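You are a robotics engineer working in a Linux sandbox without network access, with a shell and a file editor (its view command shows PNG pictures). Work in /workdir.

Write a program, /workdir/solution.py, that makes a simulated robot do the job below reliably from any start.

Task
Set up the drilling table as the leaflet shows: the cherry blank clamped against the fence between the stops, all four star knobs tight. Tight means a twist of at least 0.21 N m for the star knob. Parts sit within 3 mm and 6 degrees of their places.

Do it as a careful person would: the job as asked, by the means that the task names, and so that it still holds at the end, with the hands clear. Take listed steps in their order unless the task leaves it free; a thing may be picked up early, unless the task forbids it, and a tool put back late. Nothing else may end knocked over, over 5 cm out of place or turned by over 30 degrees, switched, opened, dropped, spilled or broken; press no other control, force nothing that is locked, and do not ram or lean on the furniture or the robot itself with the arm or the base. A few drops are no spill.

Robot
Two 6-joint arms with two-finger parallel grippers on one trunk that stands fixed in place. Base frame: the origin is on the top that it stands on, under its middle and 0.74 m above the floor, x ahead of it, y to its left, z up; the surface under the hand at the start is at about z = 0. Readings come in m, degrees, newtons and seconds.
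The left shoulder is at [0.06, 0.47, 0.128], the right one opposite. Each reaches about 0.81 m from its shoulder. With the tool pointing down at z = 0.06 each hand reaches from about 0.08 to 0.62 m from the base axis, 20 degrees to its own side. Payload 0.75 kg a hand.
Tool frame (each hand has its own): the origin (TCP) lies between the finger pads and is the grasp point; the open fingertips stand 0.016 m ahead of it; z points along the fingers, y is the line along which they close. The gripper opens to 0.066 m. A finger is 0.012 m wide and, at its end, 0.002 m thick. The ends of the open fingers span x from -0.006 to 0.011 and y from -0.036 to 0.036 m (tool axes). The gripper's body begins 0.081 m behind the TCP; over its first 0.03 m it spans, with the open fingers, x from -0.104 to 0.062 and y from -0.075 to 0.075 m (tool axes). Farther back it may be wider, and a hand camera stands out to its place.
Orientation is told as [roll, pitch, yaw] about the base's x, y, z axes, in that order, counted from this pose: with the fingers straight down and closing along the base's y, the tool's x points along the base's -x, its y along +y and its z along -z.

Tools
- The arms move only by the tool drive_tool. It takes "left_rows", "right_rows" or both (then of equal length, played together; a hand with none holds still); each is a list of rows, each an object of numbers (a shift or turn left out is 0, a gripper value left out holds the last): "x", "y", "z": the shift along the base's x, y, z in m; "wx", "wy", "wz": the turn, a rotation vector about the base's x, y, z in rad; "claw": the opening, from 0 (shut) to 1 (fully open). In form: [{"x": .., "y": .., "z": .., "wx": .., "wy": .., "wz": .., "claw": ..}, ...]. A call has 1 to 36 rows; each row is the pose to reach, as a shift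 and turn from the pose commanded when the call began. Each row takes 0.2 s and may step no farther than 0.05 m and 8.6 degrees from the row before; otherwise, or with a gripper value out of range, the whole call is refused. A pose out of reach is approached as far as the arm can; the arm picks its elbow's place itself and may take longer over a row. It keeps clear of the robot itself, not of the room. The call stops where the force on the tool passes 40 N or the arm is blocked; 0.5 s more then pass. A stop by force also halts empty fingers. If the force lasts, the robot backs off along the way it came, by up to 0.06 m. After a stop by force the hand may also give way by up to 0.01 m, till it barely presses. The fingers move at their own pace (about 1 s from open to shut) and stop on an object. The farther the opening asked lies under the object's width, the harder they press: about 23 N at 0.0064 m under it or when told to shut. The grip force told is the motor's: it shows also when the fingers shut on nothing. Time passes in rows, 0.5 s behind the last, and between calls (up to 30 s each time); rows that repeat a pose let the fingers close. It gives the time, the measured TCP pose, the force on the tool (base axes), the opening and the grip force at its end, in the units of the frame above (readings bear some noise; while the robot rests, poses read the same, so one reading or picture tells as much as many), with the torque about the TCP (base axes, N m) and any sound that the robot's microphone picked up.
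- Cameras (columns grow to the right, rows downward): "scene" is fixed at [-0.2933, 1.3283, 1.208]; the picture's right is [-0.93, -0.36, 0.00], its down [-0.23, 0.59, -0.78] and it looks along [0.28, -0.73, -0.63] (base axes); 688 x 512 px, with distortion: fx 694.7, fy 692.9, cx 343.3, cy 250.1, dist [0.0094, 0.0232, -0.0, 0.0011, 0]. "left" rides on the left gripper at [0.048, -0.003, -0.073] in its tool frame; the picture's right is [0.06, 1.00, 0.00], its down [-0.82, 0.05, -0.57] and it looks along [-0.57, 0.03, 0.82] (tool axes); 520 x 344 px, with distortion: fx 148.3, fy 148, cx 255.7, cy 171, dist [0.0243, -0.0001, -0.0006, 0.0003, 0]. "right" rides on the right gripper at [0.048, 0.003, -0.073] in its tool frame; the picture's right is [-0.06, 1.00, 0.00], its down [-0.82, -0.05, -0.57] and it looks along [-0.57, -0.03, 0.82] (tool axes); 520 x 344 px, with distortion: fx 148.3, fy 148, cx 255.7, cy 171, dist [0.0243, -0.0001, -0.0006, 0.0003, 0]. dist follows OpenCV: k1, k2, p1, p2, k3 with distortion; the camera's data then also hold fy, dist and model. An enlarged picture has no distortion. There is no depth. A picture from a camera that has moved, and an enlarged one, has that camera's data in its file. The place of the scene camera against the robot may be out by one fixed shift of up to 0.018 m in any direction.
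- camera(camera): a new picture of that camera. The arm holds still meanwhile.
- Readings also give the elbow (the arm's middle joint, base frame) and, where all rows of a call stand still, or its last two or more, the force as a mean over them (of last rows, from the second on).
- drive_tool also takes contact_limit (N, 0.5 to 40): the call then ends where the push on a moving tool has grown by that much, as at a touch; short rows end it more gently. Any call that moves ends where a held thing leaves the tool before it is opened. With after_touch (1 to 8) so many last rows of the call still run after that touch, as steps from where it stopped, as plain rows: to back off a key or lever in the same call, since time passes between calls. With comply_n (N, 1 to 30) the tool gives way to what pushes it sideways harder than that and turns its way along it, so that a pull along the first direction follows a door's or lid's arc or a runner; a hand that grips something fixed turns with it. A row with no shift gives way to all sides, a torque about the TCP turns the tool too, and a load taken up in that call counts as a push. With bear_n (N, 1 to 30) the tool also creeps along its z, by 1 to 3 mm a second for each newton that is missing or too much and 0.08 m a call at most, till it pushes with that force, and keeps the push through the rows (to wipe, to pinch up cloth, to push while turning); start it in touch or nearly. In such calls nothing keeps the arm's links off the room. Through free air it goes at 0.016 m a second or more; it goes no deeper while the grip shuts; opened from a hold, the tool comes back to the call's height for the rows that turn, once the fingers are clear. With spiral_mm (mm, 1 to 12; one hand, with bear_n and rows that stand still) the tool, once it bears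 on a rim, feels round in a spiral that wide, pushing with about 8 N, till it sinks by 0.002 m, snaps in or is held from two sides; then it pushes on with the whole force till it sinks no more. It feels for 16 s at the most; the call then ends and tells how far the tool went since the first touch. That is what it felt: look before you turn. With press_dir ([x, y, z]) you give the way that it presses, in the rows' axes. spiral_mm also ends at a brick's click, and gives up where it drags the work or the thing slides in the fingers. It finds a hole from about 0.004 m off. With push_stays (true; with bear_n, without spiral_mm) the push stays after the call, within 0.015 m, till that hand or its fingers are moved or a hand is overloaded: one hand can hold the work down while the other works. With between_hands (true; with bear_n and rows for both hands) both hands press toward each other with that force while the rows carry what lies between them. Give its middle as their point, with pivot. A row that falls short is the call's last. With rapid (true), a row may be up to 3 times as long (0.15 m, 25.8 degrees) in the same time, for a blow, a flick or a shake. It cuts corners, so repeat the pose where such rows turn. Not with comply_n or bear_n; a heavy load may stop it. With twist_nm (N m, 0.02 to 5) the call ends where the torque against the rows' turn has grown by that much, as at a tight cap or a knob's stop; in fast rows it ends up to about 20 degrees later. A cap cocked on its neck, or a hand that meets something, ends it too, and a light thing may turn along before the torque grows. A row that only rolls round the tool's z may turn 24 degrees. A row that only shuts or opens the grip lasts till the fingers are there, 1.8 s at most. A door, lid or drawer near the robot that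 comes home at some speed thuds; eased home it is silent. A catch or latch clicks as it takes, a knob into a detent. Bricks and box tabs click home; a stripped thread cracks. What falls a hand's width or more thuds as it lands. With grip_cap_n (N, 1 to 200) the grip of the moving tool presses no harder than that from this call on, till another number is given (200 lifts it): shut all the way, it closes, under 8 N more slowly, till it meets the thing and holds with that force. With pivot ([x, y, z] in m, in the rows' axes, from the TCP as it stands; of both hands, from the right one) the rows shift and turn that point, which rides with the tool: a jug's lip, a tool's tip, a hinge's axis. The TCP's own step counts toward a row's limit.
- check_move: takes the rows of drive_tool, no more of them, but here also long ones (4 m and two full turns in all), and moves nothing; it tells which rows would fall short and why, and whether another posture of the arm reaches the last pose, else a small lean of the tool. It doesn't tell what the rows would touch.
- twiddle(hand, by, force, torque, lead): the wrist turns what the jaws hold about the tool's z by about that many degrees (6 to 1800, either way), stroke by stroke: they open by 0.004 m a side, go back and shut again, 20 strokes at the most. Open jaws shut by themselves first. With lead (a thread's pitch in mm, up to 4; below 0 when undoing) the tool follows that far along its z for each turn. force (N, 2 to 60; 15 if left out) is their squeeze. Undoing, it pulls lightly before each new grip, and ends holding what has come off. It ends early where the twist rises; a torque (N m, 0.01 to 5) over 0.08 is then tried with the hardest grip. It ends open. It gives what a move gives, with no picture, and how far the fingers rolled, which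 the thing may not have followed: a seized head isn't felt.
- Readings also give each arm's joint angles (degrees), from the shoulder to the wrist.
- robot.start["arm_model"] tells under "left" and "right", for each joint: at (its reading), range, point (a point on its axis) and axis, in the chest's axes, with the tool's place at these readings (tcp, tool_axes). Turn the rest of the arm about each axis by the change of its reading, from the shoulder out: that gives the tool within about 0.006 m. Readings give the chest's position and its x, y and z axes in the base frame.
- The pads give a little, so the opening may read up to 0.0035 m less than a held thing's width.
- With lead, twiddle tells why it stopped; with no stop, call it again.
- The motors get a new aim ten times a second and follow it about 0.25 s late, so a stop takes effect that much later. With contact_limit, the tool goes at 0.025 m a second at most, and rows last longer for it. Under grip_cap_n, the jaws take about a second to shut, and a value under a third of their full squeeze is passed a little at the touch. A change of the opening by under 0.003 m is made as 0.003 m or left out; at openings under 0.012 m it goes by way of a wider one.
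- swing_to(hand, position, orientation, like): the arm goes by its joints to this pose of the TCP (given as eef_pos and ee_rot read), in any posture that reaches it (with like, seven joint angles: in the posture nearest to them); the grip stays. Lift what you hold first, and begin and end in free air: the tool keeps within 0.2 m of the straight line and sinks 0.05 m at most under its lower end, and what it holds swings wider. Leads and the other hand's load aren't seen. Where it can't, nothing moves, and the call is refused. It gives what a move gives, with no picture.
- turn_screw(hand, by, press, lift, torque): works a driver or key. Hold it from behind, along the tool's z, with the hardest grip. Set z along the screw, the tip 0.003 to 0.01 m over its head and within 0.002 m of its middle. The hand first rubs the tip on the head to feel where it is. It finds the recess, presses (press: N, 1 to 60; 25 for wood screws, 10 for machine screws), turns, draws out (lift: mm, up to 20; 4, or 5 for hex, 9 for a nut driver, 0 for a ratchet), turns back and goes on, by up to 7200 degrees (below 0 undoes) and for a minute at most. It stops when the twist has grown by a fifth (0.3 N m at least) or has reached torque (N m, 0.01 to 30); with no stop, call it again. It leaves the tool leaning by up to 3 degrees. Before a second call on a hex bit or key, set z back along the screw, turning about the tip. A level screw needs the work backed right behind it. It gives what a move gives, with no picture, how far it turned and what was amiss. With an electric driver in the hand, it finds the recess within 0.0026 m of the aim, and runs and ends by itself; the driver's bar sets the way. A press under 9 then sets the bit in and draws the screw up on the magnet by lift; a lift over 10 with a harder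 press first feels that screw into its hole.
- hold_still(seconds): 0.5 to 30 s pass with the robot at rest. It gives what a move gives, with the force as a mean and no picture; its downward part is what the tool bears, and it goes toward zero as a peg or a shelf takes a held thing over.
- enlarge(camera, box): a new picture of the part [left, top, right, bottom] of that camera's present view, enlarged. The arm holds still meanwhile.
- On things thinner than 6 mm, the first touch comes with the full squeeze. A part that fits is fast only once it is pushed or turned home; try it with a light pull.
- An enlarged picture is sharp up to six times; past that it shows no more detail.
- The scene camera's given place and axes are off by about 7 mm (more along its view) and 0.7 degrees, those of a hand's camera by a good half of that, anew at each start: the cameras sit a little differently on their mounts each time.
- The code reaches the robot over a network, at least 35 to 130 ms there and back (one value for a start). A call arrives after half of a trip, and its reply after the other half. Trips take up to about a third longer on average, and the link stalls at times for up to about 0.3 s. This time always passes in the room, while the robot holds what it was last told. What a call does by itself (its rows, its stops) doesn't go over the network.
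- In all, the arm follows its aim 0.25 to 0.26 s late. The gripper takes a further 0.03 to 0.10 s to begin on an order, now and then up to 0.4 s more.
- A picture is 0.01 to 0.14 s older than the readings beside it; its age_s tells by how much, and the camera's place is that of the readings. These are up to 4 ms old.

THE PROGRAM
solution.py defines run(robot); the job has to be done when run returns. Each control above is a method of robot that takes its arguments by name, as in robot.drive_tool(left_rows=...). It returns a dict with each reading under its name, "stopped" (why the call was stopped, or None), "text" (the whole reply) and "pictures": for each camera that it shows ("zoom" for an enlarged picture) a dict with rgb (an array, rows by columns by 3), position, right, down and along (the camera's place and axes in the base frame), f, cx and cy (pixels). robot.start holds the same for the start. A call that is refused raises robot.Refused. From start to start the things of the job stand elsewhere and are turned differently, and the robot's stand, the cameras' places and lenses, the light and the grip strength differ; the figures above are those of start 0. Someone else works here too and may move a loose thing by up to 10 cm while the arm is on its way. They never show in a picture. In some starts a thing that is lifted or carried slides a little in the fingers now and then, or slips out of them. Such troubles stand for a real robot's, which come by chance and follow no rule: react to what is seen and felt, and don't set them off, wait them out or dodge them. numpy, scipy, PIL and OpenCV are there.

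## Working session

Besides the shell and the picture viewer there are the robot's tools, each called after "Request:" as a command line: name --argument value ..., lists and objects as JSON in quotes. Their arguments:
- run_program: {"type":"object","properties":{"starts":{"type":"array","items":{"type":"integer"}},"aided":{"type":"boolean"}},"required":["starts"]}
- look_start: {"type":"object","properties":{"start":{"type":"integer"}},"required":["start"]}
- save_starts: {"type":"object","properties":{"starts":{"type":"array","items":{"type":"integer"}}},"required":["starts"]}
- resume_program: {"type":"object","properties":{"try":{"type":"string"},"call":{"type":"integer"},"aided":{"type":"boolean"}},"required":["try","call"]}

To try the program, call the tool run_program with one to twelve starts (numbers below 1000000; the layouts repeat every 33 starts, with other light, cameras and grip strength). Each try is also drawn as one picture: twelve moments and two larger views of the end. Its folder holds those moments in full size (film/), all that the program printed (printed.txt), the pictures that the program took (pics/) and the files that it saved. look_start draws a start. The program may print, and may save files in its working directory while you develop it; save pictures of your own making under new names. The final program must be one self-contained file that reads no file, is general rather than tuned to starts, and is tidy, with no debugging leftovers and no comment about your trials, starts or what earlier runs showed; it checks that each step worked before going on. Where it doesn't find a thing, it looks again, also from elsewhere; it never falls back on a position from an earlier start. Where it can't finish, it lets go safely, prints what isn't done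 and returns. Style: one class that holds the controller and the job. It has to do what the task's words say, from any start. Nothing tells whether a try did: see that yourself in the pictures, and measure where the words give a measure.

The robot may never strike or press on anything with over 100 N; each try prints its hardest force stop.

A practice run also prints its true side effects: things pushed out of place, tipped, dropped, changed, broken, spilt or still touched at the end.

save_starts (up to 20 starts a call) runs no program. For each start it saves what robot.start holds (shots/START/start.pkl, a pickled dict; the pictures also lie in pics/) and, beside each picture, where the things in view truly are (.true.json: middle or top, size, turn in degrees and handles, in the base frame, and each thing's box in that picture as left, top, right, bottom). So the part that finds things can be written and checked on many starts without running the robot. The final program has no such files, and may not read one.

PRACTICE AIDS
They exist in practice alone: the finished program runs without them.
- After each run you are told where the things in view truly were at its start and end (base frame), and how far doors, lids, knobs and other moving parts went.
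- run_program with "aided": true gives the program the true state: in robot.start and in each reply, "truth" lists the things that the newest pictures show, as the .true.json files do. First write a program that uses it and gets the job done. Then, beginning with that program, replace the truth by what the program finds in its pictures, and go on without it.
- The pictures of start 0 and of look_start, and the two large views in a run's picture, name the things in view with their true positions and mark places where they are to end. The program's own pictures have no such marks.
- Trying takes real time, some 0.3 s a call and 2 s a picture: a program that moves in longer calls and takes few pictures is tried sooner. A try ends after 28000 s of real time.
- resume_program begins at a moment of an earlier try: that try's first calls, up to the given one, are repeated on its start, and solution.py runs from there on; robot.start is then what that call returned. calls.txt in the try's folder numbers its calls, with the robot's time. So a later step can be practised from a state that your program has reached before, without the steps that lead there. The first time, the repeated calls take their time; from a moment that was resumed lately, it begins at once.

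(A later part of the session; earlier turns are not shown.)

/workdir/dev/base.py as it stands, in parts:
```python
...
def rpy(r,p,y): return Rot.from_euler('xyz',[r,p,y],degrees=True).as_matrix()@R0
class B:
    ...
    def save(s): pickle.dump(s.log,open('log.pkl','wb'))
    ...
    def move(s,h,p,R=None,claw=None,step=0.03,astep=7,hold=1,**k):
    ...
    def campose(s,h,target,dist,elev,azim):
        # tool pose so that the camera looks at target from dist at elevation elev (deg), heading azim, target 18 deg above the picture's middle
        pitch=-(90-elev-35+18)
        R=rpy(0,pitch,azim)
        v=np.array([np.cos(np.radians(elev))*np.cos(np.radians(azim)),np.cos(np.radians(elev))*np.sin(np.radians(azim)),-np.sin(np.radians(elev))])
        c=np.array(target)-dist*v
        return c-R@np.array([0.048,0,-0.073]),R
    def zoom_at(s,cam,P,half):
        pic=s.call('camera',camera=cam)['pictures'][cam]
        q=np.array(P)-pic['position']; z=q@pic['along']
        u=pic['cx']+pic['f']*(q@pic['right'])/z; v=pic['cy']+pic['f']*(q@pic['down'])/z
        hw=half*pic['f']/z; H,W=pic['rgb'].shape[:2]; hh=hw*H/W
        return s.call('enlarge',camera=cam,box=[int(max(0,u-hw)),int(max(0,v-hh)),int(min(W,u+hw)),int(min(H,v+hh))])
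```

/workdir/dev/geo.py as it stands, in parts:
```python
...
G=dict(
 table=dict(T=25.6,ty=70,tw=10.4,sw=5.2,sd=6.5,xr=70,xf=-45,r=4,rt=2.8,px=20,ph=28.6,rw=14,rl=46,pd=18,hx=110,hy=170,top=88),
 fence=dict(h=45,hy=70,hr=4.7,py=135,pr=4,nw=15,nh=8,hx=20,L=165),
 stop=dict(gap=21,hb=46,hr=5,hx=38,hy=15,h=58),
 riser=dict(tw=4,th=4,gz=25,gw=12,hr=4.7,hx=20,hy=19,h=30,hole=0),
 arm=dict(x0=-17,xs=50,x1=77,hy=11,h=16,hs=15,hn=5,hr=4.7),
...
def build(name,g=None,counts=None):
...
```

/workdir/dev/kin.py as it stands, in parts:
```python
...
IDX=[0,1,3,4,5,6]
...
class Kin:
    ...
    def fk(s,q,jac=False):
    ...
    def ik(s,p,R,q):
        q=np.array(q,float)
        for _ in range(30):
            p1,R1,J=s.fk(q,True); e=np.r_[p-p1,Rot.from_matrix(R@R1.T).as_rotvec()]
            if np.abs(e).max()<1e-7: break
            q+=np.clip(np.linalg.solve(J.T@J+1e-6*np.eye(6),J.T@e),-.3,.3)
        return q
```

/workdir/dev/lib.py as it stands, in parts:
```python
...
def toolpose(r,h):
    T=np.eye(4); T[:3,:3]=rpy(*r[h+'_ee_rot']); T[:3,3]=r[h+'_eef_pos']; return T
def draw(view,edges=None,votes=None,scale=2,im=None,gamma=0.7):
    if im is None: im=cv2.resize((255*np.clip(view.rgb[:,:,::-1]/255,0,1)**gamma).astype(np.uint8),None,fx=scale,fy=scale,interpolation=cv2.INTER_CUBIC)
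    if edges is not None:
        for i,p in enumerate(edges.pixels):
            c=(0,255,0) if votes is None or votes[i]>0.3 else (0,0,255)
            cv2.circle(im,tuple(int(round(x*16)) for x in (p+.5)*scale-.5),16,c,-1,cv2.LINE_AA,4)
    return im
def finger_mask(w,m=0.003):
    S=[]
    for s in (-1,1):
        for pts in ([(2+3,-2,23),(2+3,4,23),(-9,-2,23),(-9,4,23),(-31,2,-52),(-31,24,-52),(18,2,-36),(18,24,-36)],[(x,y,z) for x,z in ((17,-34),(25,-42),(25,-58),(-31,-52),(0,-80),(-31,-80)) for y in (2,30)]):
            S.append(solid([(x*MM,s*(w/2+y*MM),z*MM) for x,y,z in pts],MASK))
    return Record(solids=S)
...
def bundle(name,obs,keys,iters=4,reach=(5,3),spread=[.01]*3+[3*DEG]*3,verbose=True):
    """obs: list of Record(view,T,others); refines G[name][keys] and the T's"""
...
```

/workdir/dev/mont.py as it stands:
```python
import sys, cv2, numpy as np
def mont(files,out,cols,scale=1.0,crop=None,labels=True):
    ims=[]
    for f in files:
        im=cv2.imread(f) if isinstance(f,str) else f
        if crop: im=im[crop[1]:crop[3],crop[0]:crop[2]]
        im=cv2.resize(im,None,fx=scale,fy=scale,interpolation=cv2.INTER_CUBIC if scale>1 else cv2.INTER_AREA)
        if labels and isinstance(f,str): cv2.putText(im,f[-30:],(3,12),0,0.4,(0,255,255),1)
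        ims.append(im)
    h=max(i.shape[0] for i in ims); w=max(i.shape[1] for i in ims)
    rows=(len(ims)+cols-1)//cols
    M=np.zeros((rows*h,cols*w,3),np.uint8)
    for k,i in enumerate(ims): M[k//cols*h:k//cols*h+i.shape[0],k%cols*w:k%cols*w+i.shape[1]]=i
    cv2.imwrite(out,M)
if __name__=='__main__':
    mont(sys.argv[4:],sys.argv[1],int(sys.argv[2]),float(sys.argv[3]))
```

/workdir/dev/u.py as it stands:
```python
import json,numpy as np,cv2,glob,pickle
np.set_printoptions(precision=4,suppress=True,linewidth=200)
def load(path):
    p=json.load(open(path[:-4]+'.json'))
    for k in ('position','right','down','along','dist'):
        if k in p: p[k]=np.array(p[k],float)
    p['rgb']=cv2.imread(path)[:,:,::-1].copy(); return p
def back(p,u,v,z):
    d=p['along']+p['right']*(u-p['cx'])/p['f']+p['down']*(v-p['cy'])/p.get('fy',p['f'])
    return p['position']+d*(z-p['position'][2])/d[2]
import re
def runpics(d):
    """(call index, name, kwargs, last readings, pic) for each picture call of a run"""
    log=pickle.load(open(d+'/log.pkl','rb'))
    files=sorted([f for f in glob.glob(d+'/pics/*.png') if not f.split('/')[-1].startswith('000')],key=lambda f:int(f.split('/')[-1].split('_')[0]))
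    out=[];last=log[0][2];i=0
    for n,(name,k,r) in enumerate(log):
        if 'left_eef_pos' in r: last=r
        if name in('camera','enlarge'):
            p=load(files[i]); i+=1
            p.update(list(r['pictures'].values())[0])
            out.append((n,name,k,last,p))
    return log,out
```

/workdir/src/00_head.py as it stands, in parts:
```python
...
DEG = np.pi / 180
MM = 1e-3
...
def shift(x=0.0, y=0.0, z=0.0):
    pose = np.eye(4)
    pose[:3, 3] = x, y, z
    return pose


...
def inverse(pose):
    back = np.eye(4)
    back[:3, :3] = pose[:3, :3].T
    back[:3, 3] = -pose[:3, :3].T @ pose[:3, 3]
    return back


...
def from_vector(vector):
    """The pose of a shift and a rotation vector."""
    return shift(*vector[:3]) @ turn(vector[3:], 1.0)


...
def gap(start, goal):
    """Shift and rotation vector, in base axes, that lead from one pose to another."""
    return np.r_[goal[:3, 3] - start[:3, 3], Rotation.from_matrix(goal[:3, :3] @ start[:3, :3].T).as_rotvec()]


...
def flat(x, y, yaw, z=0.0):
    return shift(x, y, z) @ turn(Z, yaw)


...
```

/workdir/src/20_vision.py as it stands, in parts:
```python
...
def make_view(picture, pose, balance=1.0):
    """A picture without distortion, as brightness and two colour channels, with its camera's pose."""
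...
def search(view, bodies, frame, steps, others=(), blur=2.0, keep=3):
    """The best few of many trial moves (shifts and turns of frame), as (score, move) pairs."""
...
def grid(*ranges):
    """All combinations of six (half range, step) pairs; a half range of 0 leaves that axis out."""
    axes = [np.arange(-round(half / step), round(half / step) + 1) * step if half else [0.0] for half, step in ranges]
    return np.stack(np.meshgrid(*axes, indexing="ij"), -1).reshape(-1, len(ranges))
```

```bash
cd /workdir; python3 dev/mont.py v/m1.png 3 1.0 runs/005_start0/pics/0{06,11,18,24,30,36,42,49,55,61,67,72}_zoom.png; python3 -c "
import json
for t in json.load(open('shots/0/pics/000_scene.true.json'))['things']: print(t)
" | cut -c1-200
```

```text
{'name': 'drilling table', 'centre': [0.395, 0.06, 0.044], 'size': [0.34, 0.22, 0.088], 'yaw': -90.0, 'tilt': 0, 'foot_top_z': [0.0, 0.088], 'box': [192, 209, 296, 312]}
{'name': 'backer insert', 'centre': [0.453, 0.463, 0.009], 'size': [0.056, 0.056, 0.018], 'yaw': -73.0, 'tilt': 0, 'foot_top_z': [0.0, 0.018], 'box': [144, 346, 176, 371]}
{'name': 'maple fence', 'centre': [0.224, 0.021, 0.029], 'size': [0.33, 0.04, 0.057], 'yaw': -87.0, 'tilt': 0, 'foot_top_z': [0.0, 0.057], 'box': [296, 216, 352, 307]}
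{'name': 'cherry rail blank', 'centre': [0.338, 0.324, 0.01], 'size': [0.239, 0.055, 0.019], 'yaw': -5.0, 'tilt': 0, 'foot_top_z': [0.0, 0.019], 'box': [186, 304, 283, 356]}
{'name': 'stop block', 'centre': [0.535, 0.332, 0.029], 'size': [0.03, 0.076, 0.058], 'yaw': 1.0, 'tilt': 0, 'foot_top_z': [0.0, 0.058], 'box': [144, 285, 175, 325]}
{'name': 'walnut riser', 'centre': [0.413, -0.427, 0.015], 'size': [0.038, 0.04, 0.03], 'yaw': -55.0, 'tilt': 0, 'foot_top_z': [0.0, 0.03], 'box': [315, 156, 330, 171]}
{'name': 'hold-down arm', 'centre': [0.067, -0.151, 0.008], 'size': [0.022, 0.094, 0.016], 'yaw': 15.0, 'tilt': 0, 'foot_top_z': [0.0, 0.016], 'box': [397, 227, 407, 253]}
{'name': 'stop block', 'centre': [0.276, 0.416, 0.029], 'size': [0.03, 0.076, 0.058], 'yaw': 102.0, 'tilt': 0, 'foot_top_z': [0.0, 0.058], 'box': [219, 343, 258, 374]}
{'name': 'walnut riser', 'centre': [0.121, -0.045, 0.015], 'size': [0.038, 0.04, 0.03], 'yaw': 125.0, 'tilt': 0, 'foot_top_z': [0.0, 0.03], 'box': [361, 247, 380, 265]}
{'name': 'hold-down arm', 'centre': [0.134, -0.254, 0.008], 'size': [0.022, 0.094, 0.016], 'yaw': -128.0, 'tilt': 0, 'foot_top_z': [0.0, 0.016], 'box': [378, 206, 402, 226]}
{'name': 'star knob', 'centre': [0.22, -0.263, 0.011], 'size': [0.033, 0.038, 0.021], 'yaw': -108.0, 'tilt': 0, 'foot_top_z': [0.0, 0.021], 'box': [356, 199, 370, 211]}
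{'name': 'star knob', 'centre': [0.202, -0.335, 0.011], 'size': [0.033, 0.038, 0.021], 'yaw': -85.0, 'tilt': 0, 'foot_top_z': [0.0, 0.021], 'box': [370, 188, 383, 199]}
{'name': 'star knob', 'centre': [0.288, -0.281, 0.011], 'size': [0.033, 0.038, 0.021], 'yaw': -71.0, 'tilt': 0, 'foot_top_z': [0.0, 0.021], 'box': [338, 191, 350, 203]}
{'name': 'star knob', 'centre': [0.346, -0.376, 0.011], 'size': [0.033, 0.038, 0.021], 'yaw': -5.0, 'tilt': 0, 'foot_top_z': [0.0, 0.021], 'box': [331, 171, 342, 182]}
{'name': 'drilling table leaflet', 'centre': [0.67, -0.041, 0.133], 'size': [0.42, 0.193, 0.265], 'yaw': -87.0, 'tilt': 0, 'foot_top_z': [0.0, 0.265], 'box': [116, 100, 250, 269]}
```

View /workdir/v/m1.png

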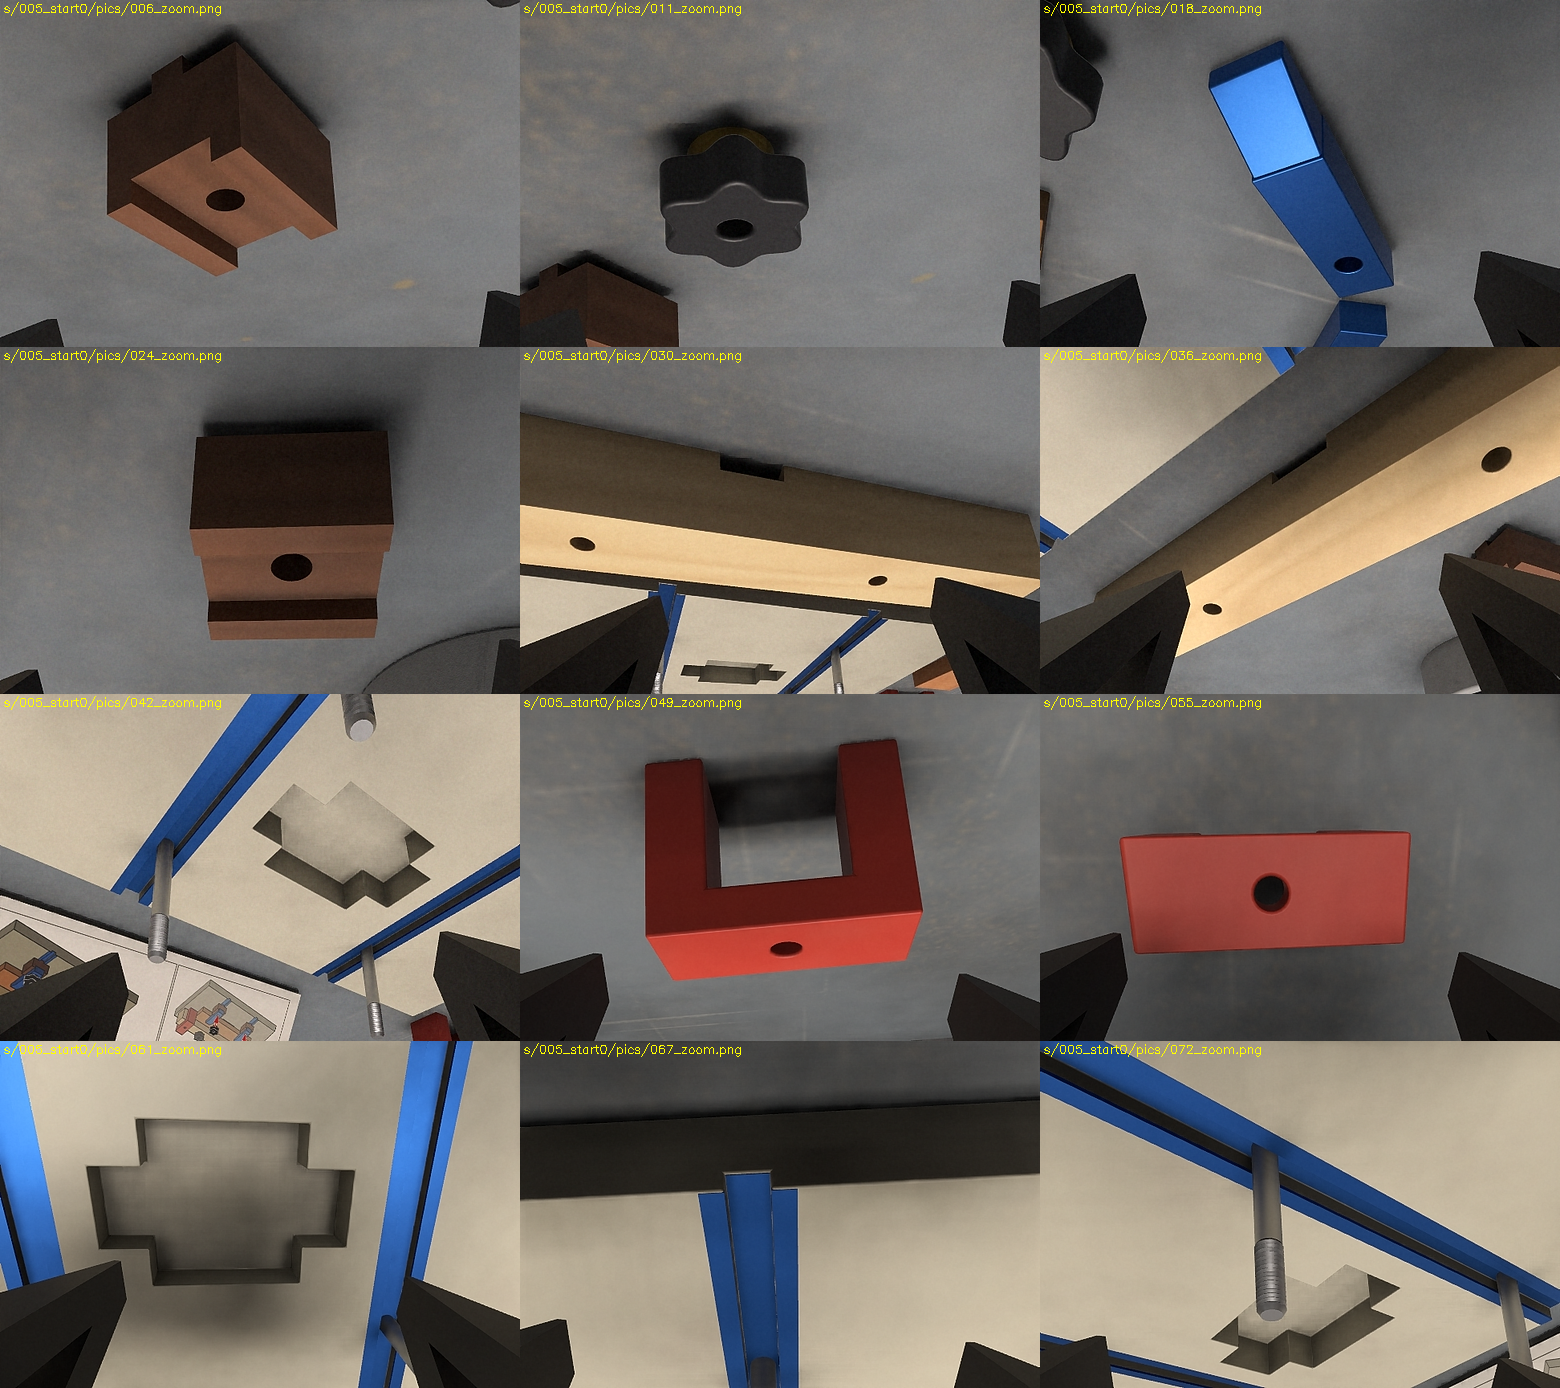

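```bash
cd /workdir; ls v runs/003_start0/pics runs/004_start0/pics runs/006_start0/pics runs/007_start0/pics | head -100; cat runs/005_start0/solution.py | sed -n '/^def run/,$p'
```

```text
runs/003_start0/pics:
000_left.json
000_left.png
000_right.json
000_right.png
000_scene.json
000_scene.png
001_zoom.json
001_zoom.png
002_zoom.json
002_zoom.png
003_zoom.json
003_zoom.png
004_zoom.json
004_zoom.png
005_zoom.json
005_zoom.png
006_zoom.json
006_zoom.png
007_zoom.json
007_zoom.png
008_zoom.json
008_zoom.png

runs/004_start0/pics:
000_left.json
000_left.png
000_right.json
000_right.png
000_scene.json
000_scene.png
002_right.json
002_right.png
003_zoom.json
003_zoom.png
004_zoom.json
004_zoom.png
005_zoom.json
005_zoom.png
006_zoom.json
006_zoom.png
007_zoom.json
007_zoom.png
008_zoom.json
008_zoom.png
009_zoom.json
009_zoom.png
010_zoom.json
010_zoom.png
011_zoom.json
011_zoom.png

runs/006_start0/pics:
000_left.json
000_left.png
000_right.json
000_right.png
000_scene.json
000_scene.png

runs/007_start0/pics:
000_left.json
000_left.png
000_right.json
000_right.png
000_scene.json
000_scene.png
004_left.json
004_left.png
012_left.json
012_left.png

v:
m1.png
m2.png
def run(robot):
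    b=B(robot)
    def look(h,t,dist,elev,az,half):
        p,R=b.campose(h,t,dist,elev,az)
        p0,_=b.pose(h)
        b.move(h,[p[0],p[1],max(p[2],0.15)],R); b.move(h,p,R); b.show(h,str(np.round(p,4)))
        b.zoom_at(h,t,half)
        b.move(h,[p[0],p[1],max(p[2],0.15)],R)
    b.move('left',[0.25,0.3,0.25],rpy(0,0,0))
    look('right',[0.413,-0.427,0.015],0.16,35,0,0.06)
    look('right',[0.346,-0.376,0.011],0.16,35,0,0.06)
    look('right',[0.134,-0.254,0.008],0.17,40,120,0.08)
    look('right',[0.121,-0.045,0.015],0.17,40,125,0.06)
    look('right',[0.224,0.021,0.029],0.2,40,20,0.12)
    look('right',[0.224,0.021,0.029],0.2,50,150,0.12)
    look('right',[0.42,0.0,0.06],0.2,45,40,0.1)
    b.move('right',[0.25,-0.3,0.25],rpy(0,0,0))
    look('left',[0.535,0.332,0.029],0.18,35,0,0.08)
    look('left',[0.535,0.332,0.029],0.18,85,0,0.08)
    look('left',[0.42,0.06,0.02],0.2,80,0,0.1)
    look('left',[0.29,0.13,0.02],0.14,55,0,0.06)
    look('left',[0.36,0.13,0.06],0.17,35,-50,0.07)
    b.save()
```

```bash
cd /workdir; python3 dev/mont.py v/m1.png 3 1.0 runs/004_start0/pics/0{03,04,05,06,07,08,09,10,11}_zoom.png; python3 -c "
import cv2
im=cv2.imread('v/m1.png'); cv2.imwrite('v/m1.png',cv2.rotate(im,cv2.ROTATE_180))"
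```

```text
(no output)
```

View /workdir/v/m1.png

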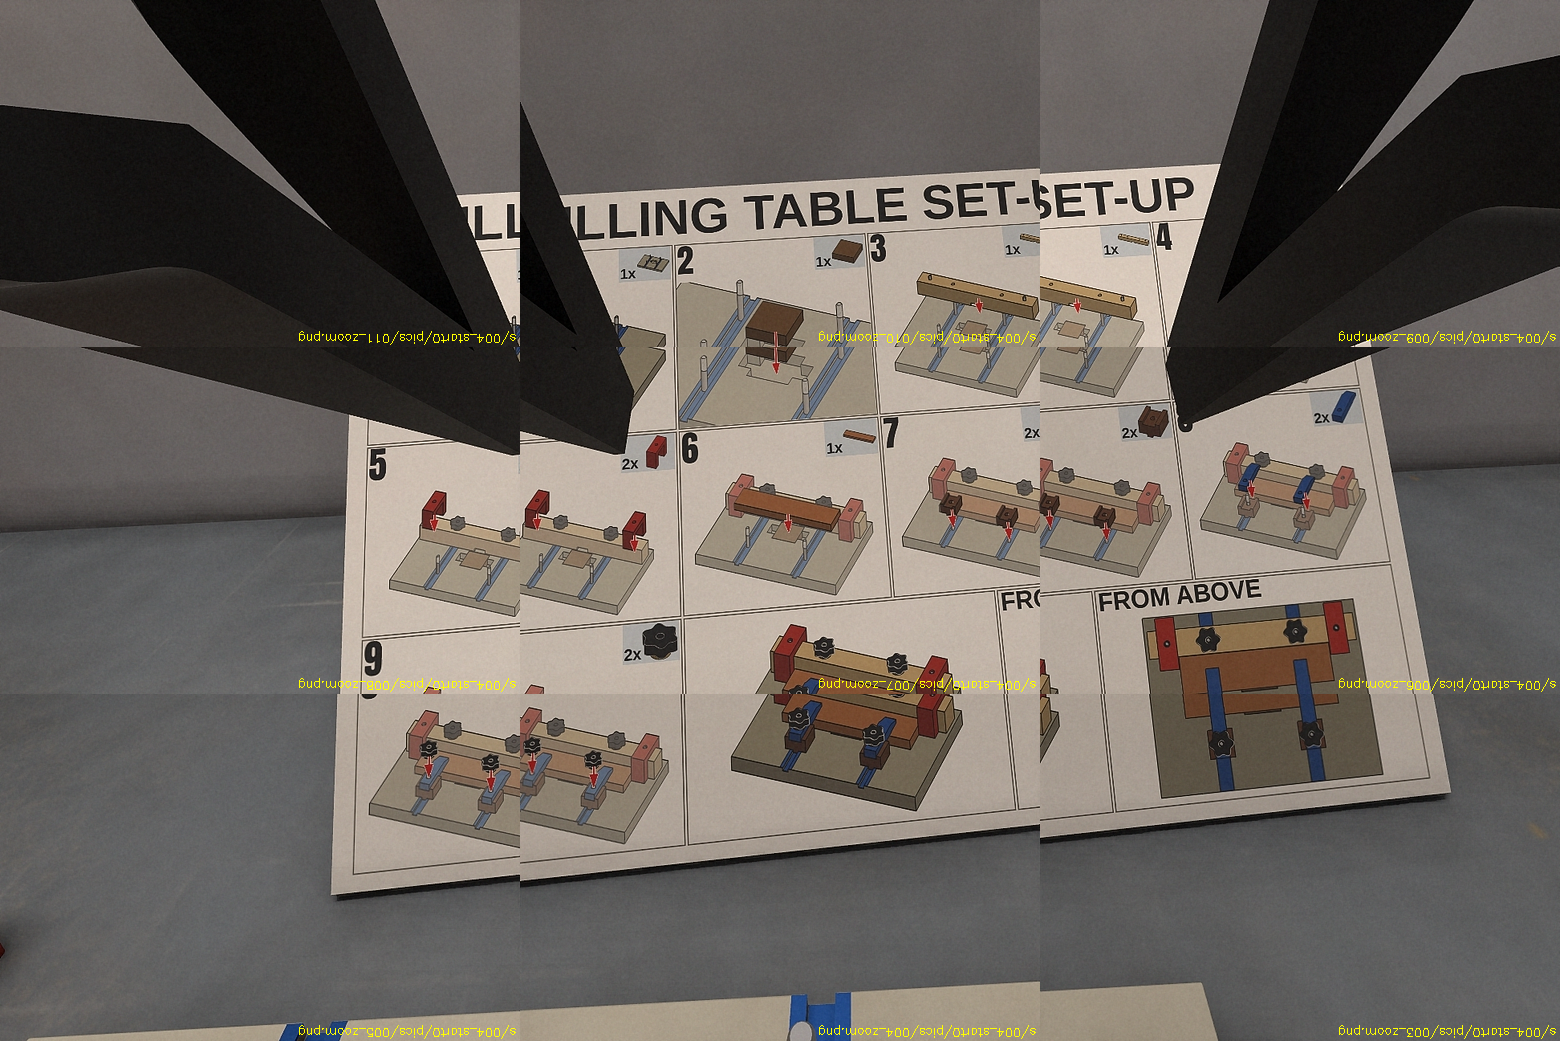

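```bash
cd /workdir; cat > dev/e5.py <<'EOF'
def run(robot):
    b=B(robot)
    def look(h,t,dist,elev,az,half):
        p,R=b.campose(h,t,dist,elev,az)
        b.move(h,[p[0],p[1],max(p[2],0.15)],R,step=0.045); b.move(h,p,R)
        b.zoom_at(h,t,half)
        b.move(h,[p[0],p[1],max(p[2],0.15)],R)
    b.move('left',[0.25,0.3,0.25],rpy(0,0,0))
    for el,az in ((30,-50),(80,0),(35,30),(30,60)): look('right',[0.413,-0.427,0.015],0.18,el,az,0.06)
    for el,az in ((30,60),(85,20),(50,0),(22,0)): look('right',[0.346,-0.376,0.011],0.17,el,az,0.05)
    for el,az in ((30,30),(85,50),(35,100),(35,140)): look('right',[0.134,-0.254,0.008],0.18,el,az,0.085)
    for el,az in ((30,140),(35,105),(80,105)): look('right',[0.067,-0.151,0.008],0.18,el,az,0.085)
    for el,az in ((30,125),(30,70)): look('right',[0.121,-0.045,0.015],0.18,el,az,0.06)
    for el,az in ((35,90),(75,90),(40,20)): look('right',[0.23,-0.09,0.035],0.21,el,az,0.1)
    look('right',[0.224,0.021,0.03],0.26,80,10,0.22)
    look('right',[0.224,0.021,0.02],0.2,30,20,0.12)
    for el,az in ((35,60),(70,60),(40,20)): look('right',[0.39,-0.01,0.04],0.24,el,az,0.13)
    b.move('right',[0.25,-0.3,0.25],rpy(0,0,0))
    for el,az in ((30,-20),(60,10),(35,-50)): look('left',[0.535,0.332,0.029],0.19,el,az,0.08)
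    for el,az in ((35,-60),(35,0),(80,0)): look('left',[0.276,0.416,0.029],0.19,el,az,0.08)
    for el,az in ((35,0),(70,0),(35,-30)): look('left',[0.453,0.463,0.009],0.18,el,az,0.07)
    for el,az in ((45,-30),(80,-90)): look('left',[0.338,0.324,0.01],0.25,el,az,0.18)
    for el,az in ((35,-90),(75,-90),(40,-30)): look('left',[0.22,0.13,0.035],0.21,el,az,0.1)
    for el,az in ((35,-60),(75,-60),(40,-20),(60,0)): look('left',[0.39,0.12,0.04],0.24,el,az,0.13)
    b.save()
EOF
cat dev/base.py dev/e5.py > solution.py
```

```text
(no output)
```

Request:
run_program --starts '[0]' --aided true

```text
start 0: the program ran to its end; ended at 209 s after 217 calls; force stops 0; side effects: none; picture: runs/009_start0/film.png
truly, at the start (base frame, m): drilling table middle [0.395, 0.06, 0.044], turned -90.0 degrees; backer insert middle [0.453, 0.463, 0.009], turned -73.0 degrees; maple fence middle [0.224, 0.021, 0.029], turned -87.0 degrees; cherry rail blank middle [0.338, 0.324, 0.01], turned -5.0 degrees; stop block middle [0.535, 0.332, 0.029], turned 1.0 degrees; walnut riser middle [0.413, -0.427, 0.015], turned -55.0 degrees; hold-down arm middle [0.067, -0.151, 0.008], turned 15.0 degrees; stop block middle [0.276, 0.416, 0.029], turned 102.0 degrees; walnut riser middle [0.121, -0.045, 0.015], turned 125.0 degrees; hold-down arm middle [0.134, -0.254, 0.008], turned -128.0 degrees; star knob middle [0.22, -0.263, 0.011], turned -108.0 degrees; star knob middle [0.202, -0.335, 0.011], turned -85.0 degrees; star knob middle [0.288, -0.281, 0.011], turned -71.0 degrees; star knob middle [0.346, -0.376, 0.011], turned -5.0 degrees; drilling table leaflet middle [0.67, -0.041, 0.133], turned -87.0 degrees
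truly, at the end (base frame, m): drilling table middle [0.395, 0.06, 0.044], turned -90.0 degrees; backer insert middle [0.453, 0.463, 0.009], turned -73.0 degrees; maple fence middle [0.224, 0.021, 0.029], turned -87.0 degrees; cherry rail blank middle [0.338, 0.324, 0.01], turned -5.0 degrees; stop block middle [0.535, 0.332, 0.029], turned 1.0 degrees; walnut riser middle [0.413, -0.427, 0.015], turned -55.0 degrees; hold-down arm middle [0.067, -0.151, 0.008], turned 15.0 degrees; stop block middle [0.276, 0.416, 0.029], turned 102.0 degrees; walnut riser middle [0.121, -0.045, 0.015], turned 125.0 degrees; hold-down arm middle [0.134, -0.254, 0.008], turned -128.0 degrees; star knob middle [0.24, -0.24, 0.011], turned -108.0 degrees; star knob middle [0.202, -0.335, 0.011], turned -85.0 degrees; star knob middle [0.288, -0.281, 0.011], turned -71.0 degrees; star knob middle [0.346, -0.376, 0.011], turned -5.0 degrees; drilling table leaflet middle [0.67, -0.041, 0.133], turned -87.0 degrees
```

```bash
cd /workdir; python3 - <<'EOF'
import sys; sys.path.insert(0,'dev')
from lib import *
from mont import mont
log,P=runpics('runs/009_start0')
Zs=[p for p in P if p[1]=='enlarge']
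ims=[]
for i,p in enumerate(Zs):
    im=(255*(p[4]['rgb'][:,:,::-1]/255)**0.75).astype(np.uint8).copy(); cv2.putText(im,str(i),(5,25),0,0.9,(0,255,255),2); ims.append(im)
print(len(ims))
mont(ims,'v/m1.png',6,0.55)
EOF
```

```text
43
```

View /workdir/v/m1.png

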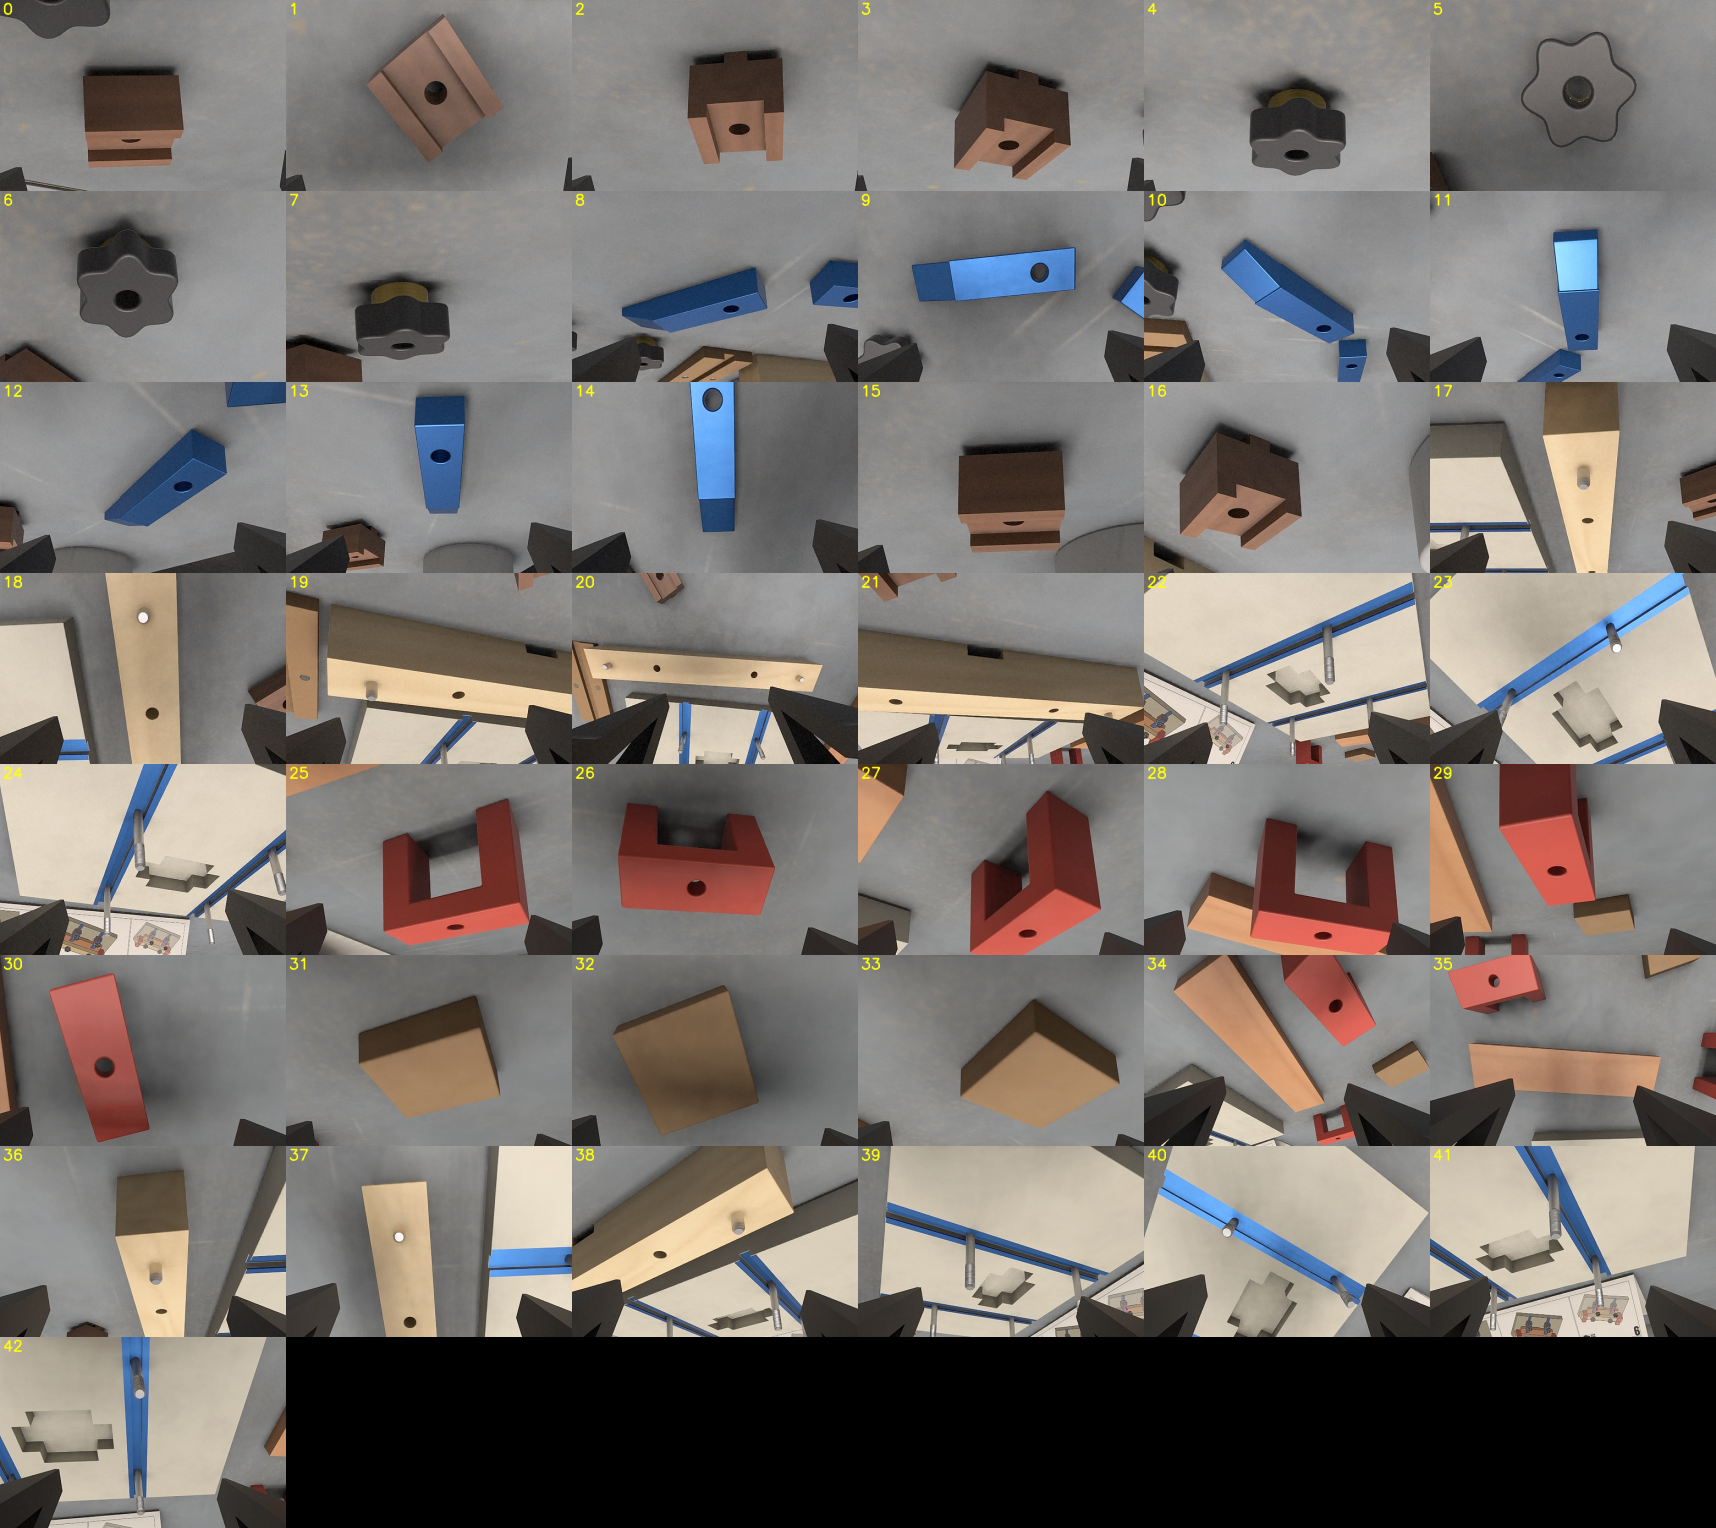

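```bash
cd /workdir/dev; cat > c5.py <<'EOF'
from lib import *
from kin import Kin,IDX
from scipy.optimize import least_squares
D=pickle.load(open('c1.pkl','rb'))
TP={0:(.395,.06),7:(.345,-.04),9:(.395,-.04)}
def calib(s,h):
    st=pickle.load(open(f'../runs/008_start{s}/log.pkl','rb'))[0][2]
    K=Kin(st,h); O=[d for d in D if d['s']==s and d['h']==h and d['share']>0.6 and d['r'][h+'_grip_width']>0.06]
    def qof(r):
        F=toolpose(r,h); return K.ik(F[:3,3],F[:3,:3],np.radians(np.array(r[h+'_joint angles'])[IDX]))
    for d in O:
        F=toolpose(d['r'],h); d['q']=qof(d['r'])
        d['true']=shift(*TP[s],0)@inverse(d['T'])@F; d['W']=np.linalg.cholesky(np.linalg.inv(d['doubt']+np.diag([3e-4**2]*3+[(0.1*DEG)**2]*3))).T
    def pose(x,q):
        p,R=K.fk(q+x[:6]*DEG); T=np.eye(4);T[:3,:3]=R;T[:3,3]=p
        return from_vector(np.r_[x[12:15]*MM,x[15:18]*DEG])@T@from_vector(np.r_[x[6:9]*MM,x[9:12]*DEG])
    sig=np.array([4]*6+[4]*3+[.5]*3+[5]*3+[1]*3)
    x=least_squares(lambda x:np.r_[np.concatenate([d['W']@gap(pose(x,d['q']),d['true']) for d in O]),x/sig],np.zeros(18),x_scale=sig,loss='soft_l1').x
    return lambda r,p: pose(x,qof(r))@inverse(toolpose(r,h))@campose(p)
if __name__=='__main__':
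    C={h:calib(0,h) for h in ('left','right')}
    parts=dict(r1=('riser',.413,-.427,-55+90,0),k=('knob',.346,-.376,-5+90,0),a1=('arm',.134,-.254,-128+90,1),a2=('arm',.067,-.151,15+90,1),r2=('riser',.121,-.045,125+90,0),f=('fence',.224,.021,3,0),t=('table',.395,.06,0,0),s1=('stop',.535,.332,91,0),s2=('stop',.276,.416,192,0),i=('insert',.453,.463,-73,0),b=('blank',.338,.324,85,0))
    lab={'009':['r1']*4+['k']*4+['a1']*4+['a2']*3+['r2']*2+['f']*5+['t']*3+['s1']*3+['s2']*3+['i']*3+['b']*2+['f']*3+['t']*4,'005':['r1','k','a1','r2','f','f','t','s1','s1','t','t','t']}
    OBS={}
    for run,L in lab.items():
        log,P=runpics(f'../runs/{run}_start0'); Zs=[p for p in P if p[1]=='enlarge']
        for l,(n,_,k,r,p) in zip(L,Zs):
            h=k['camera']; nm,x,y,a,off=parts[l]
            v=make_view(p,C[h](r,p)); T=flat(x,y,a*DEG)@shift(-0.027*off,0,0)
            tool=v.pose@inverse(campose(p))@toolpose(r,h)
            OBS.setdefault(nm,[]).append(dict(rgb=p['rgb'],pic={a:b for a,b in p.items()},pose=v.pose,T=T,tool=tool,run=run))
    pickle.dump(OBS,open('c5.pkl','wb'))
EOF
python3 c5.py; cat > c6.py <<'EOF'
from lib import *
from mont import mont
OBS=pickle.load(open('c5.pkl','rb'))
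G['floor']=1
G['arm'].update(x0=-20,x1=74,xs=50,hs=15.9,hn=6)
G['knob'].update(z0=8,rc=11)
G['riser'].update(gz=24,gw=11.3,tw=5,th=5)
G['stop'].update(hb=45)
KEYS=dict(riser='tw th gz gw hr hx hy hole',arm='x0 xs x1 hy hs hn hr',knob='ri r1 r2 z0 h rc hr',stop='gap hb hr hy h',fence='h hy hr py pr nw nh hx',insert='h',blank='hx h',table='T tw sw sd xr xf r rt px ph rw rl pd top')
for nm in sys.argv[1:]:
    obs=[]
    for d in OBS[nm]:
        v=make_view(d['pic'],d['pose']); o=Record(view=v,T=d['T'],others=[(finger_mask(0.066),d['tool'])]); M=build(nm)
        fr=o.T
        c=search(v,[(M,o.T)],fr,grid((.005,.001),(.005,.001),(0,0),(0,0),(0,0),(2*DEG,1*DEG)),o.others,blur=3)
        o.T=c[0][1]@o.T; obs.append(o)
    for rep in range(2):
        bundle(nm,obs,KEYS[nm].split(),iters=5,reach=(8,4) if rep==0 else (4,3),spread=[.004]*3+[1*DEG]*3)
    ims=[draw(o.view,o.fit.edges,o.fit.votes,scale=1) for o in obs]
    mont(ims,f'../v/b_{nm}.png',4,0.9)
    print('  z',[round(o.T[2,3]*1e3,1) for o in obs],'sh',[round(o.fit.share,2) for o in obs])
EOF
python3 c6.py riser arm knob stop fence insert blank table
```

```text
riser 8 share 0.83 tw=4.57±0.08 th=5.00±0.08 gz=24.11±0.03 gw=11.37±0.03 hr=4.64±0.04 hx=19.99±0.06 hy=18.99±0.05 hole=-0.00±0.05
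riser 8 share 0.83 tw=4.57±0.08 th=5.00±0.08 gz=24.11±0.03 gw=11.37±0.03 hr=4.64±0.04 hx=19.99±0.06 hy=18.99±0.05 hole=-0.00±0.05
  z [np.float64(-3.6), np.float64(-4.2), np.float64(-4.0), np.float64(-4.3), np.float64(-4.1), np.float64(-4.1), np.float64(-3.3), np.float64(-4.0)] sh [0.85, 0.88, 0.83, 0.8, 0.85, 0.81, 0.8, 0.85]
arm 8 share 0.74 x0=-20.04±0.12 xs=51.13±0.22 x1=74.85±0.30 hy=10.94±0.04 hs=15.92±0.07 hn=6.45±0.08 hr=5.01±0.06
arm 8 share 0.74 x0=-20.06±0.12 xs=51.22±0.22 x1=74.93±0.30 hy=10.96±0.04 hs=15.92±0.07 hn=6.44±0.08 hr=4.99±0.06
  z [np.float64(-5.8), np.float64(-10.5), np.float64(-5.9), np.float64(-6.8), np.float64(-6.2), np.float64(-5.0), np.float64(-9.5), np.float64(-6.3)] sh [0.76, 0.8, 0.78, 0.7, 0.8, 0.56, 0.77, 0.72]
knob 5 share 0.16 ri=14.50±3.00 r1=17.80±3.00 r2=15.80±3.00 z0=8.00±3.00 h=21.00±3.00 rc=11.00±3.00 hr=4.50±3.00
knob 5 share 0.16 ri=14.50±3.00 r1=17.80±3.00 r2=15.80±3.00 z0=8.00±3.00 h=21.00±3.00 rc=11.00±3.00 hr=4.50±3.00
  z [np.float64(2.1), np.float64(-2.3), np.float64(3.7), np.float64(3.4), np.float64(-5.3)] sh [0.14, 0.15, 0.18, 0.18, 0.17]
stop 8 share 0.83 gap=20.86±0.03 hb=45.06±0.08 hr=4.77±0.04 hy=14.95±0.02 h=58.31±0.07
stop 8 share 0.83 gap=20.86±0.03 hb=45.06±0.08 hr=4.77±0.04 hy=14.95±0.02 h=58.31±0.07
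  z [np.float64(-3.9), np.float64(-4.4), np.float64(-4.3), np.float64(-4.6), np.float64(-4.6), np.float64(-4.6), np.float64(-4.0), np.float64(-3.5)] sh [0.81, 0.78, 0.75, 0.83, 0.84, 0.96, 0.79, 0.88]
fence 10 share 0.89 h=44.70±0.09 hy=70.11±0.10 hr=4.79±0.05 py=135.60±0.12 pr=3.90±0.07 nw=15.20±0.09 nh=10.01±0.10 hx=20.01±0.03
fence 10 share 0.89 h=44.70±0.09 hy=70.11±0.10 hr=4.79±0.05 py=135.60±0.12 pr=3.90±0.07 nw=15.20±0.09 nh=10.01±0.10 hx=20.01±0.03
  z [np.float64(-4.5), np.float64(-4.2), np.float64(-3.7), np.float64(-4.5), np.float64(-4.0), np.float64(-3.9), np.float64(-3.1), np.float64(-3.1), np.float64(-3.6), np.float64(-4.3)] sh [0.94, 0.98, 0.85, 0.86, 0.85, 0.86, 0.98, 0.88, 0.86, 0.85]
insert 3 share 0.84 h=16.78±0.07
insert 3 share 0.84 h=16.78±0.07
  z [np.float64(-4.4), np.float64(-4.1), np.float64(-4.2)] sh [0.84, 0.85, 0.83]
blank 2 share 0.94 hx=27.26±0.06 h=19.21±0.47
blank 2 share 0.94 hx=27.26±0.06 h=19.21±0.47
  z [np.float64(-4.4), np.float64(-4.1)] sh [0.95, 0.93]
table 11 share 0.89 T=27.69±0.36 tw=10.49±0.01 sw=5.01±0.02 sd=5.50±0.04 xr=70.18±0.07 xf=-45.10±0.06 r=3.85±0.02 rt=2.93±0.12 px=19.82±0.05 ph=28.69±0.02 rw=14.18±0.04 rl=46.12±0.04 pd=17.85±0.06 top=90.04±0.39
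table 11 share 0.89 T=27.68±0.36 tw=10.49±0.01 sw=5.01±0.02 sd=5.50±0.04 xr=70.18±0.07 xf=-45.10±0.06 r=3.85±0.02 rt=2.93±0.12 px=19.82±0.05 ph=28.69±0.02 rw=14.18±0.04 rl=46.12±0.04 pd=17.85±0.06 top=90.04±0.39
  z [np.float64(-1.7), np.float64(-2.1), np.float64(-1.4), np.float64(-1.6), np.float64(-2.2), np.float64(-1.0), np.float64(-1.8), np.float64(-1.4), np.float64(-0.3), np.float64(-0.4), np.float64(-1.6)] sh [0.89, 0.93, 0.88, 0.88, 0.93, 0.9, 0.92, 0.88, 0.85, 0.87, 0.89]
```

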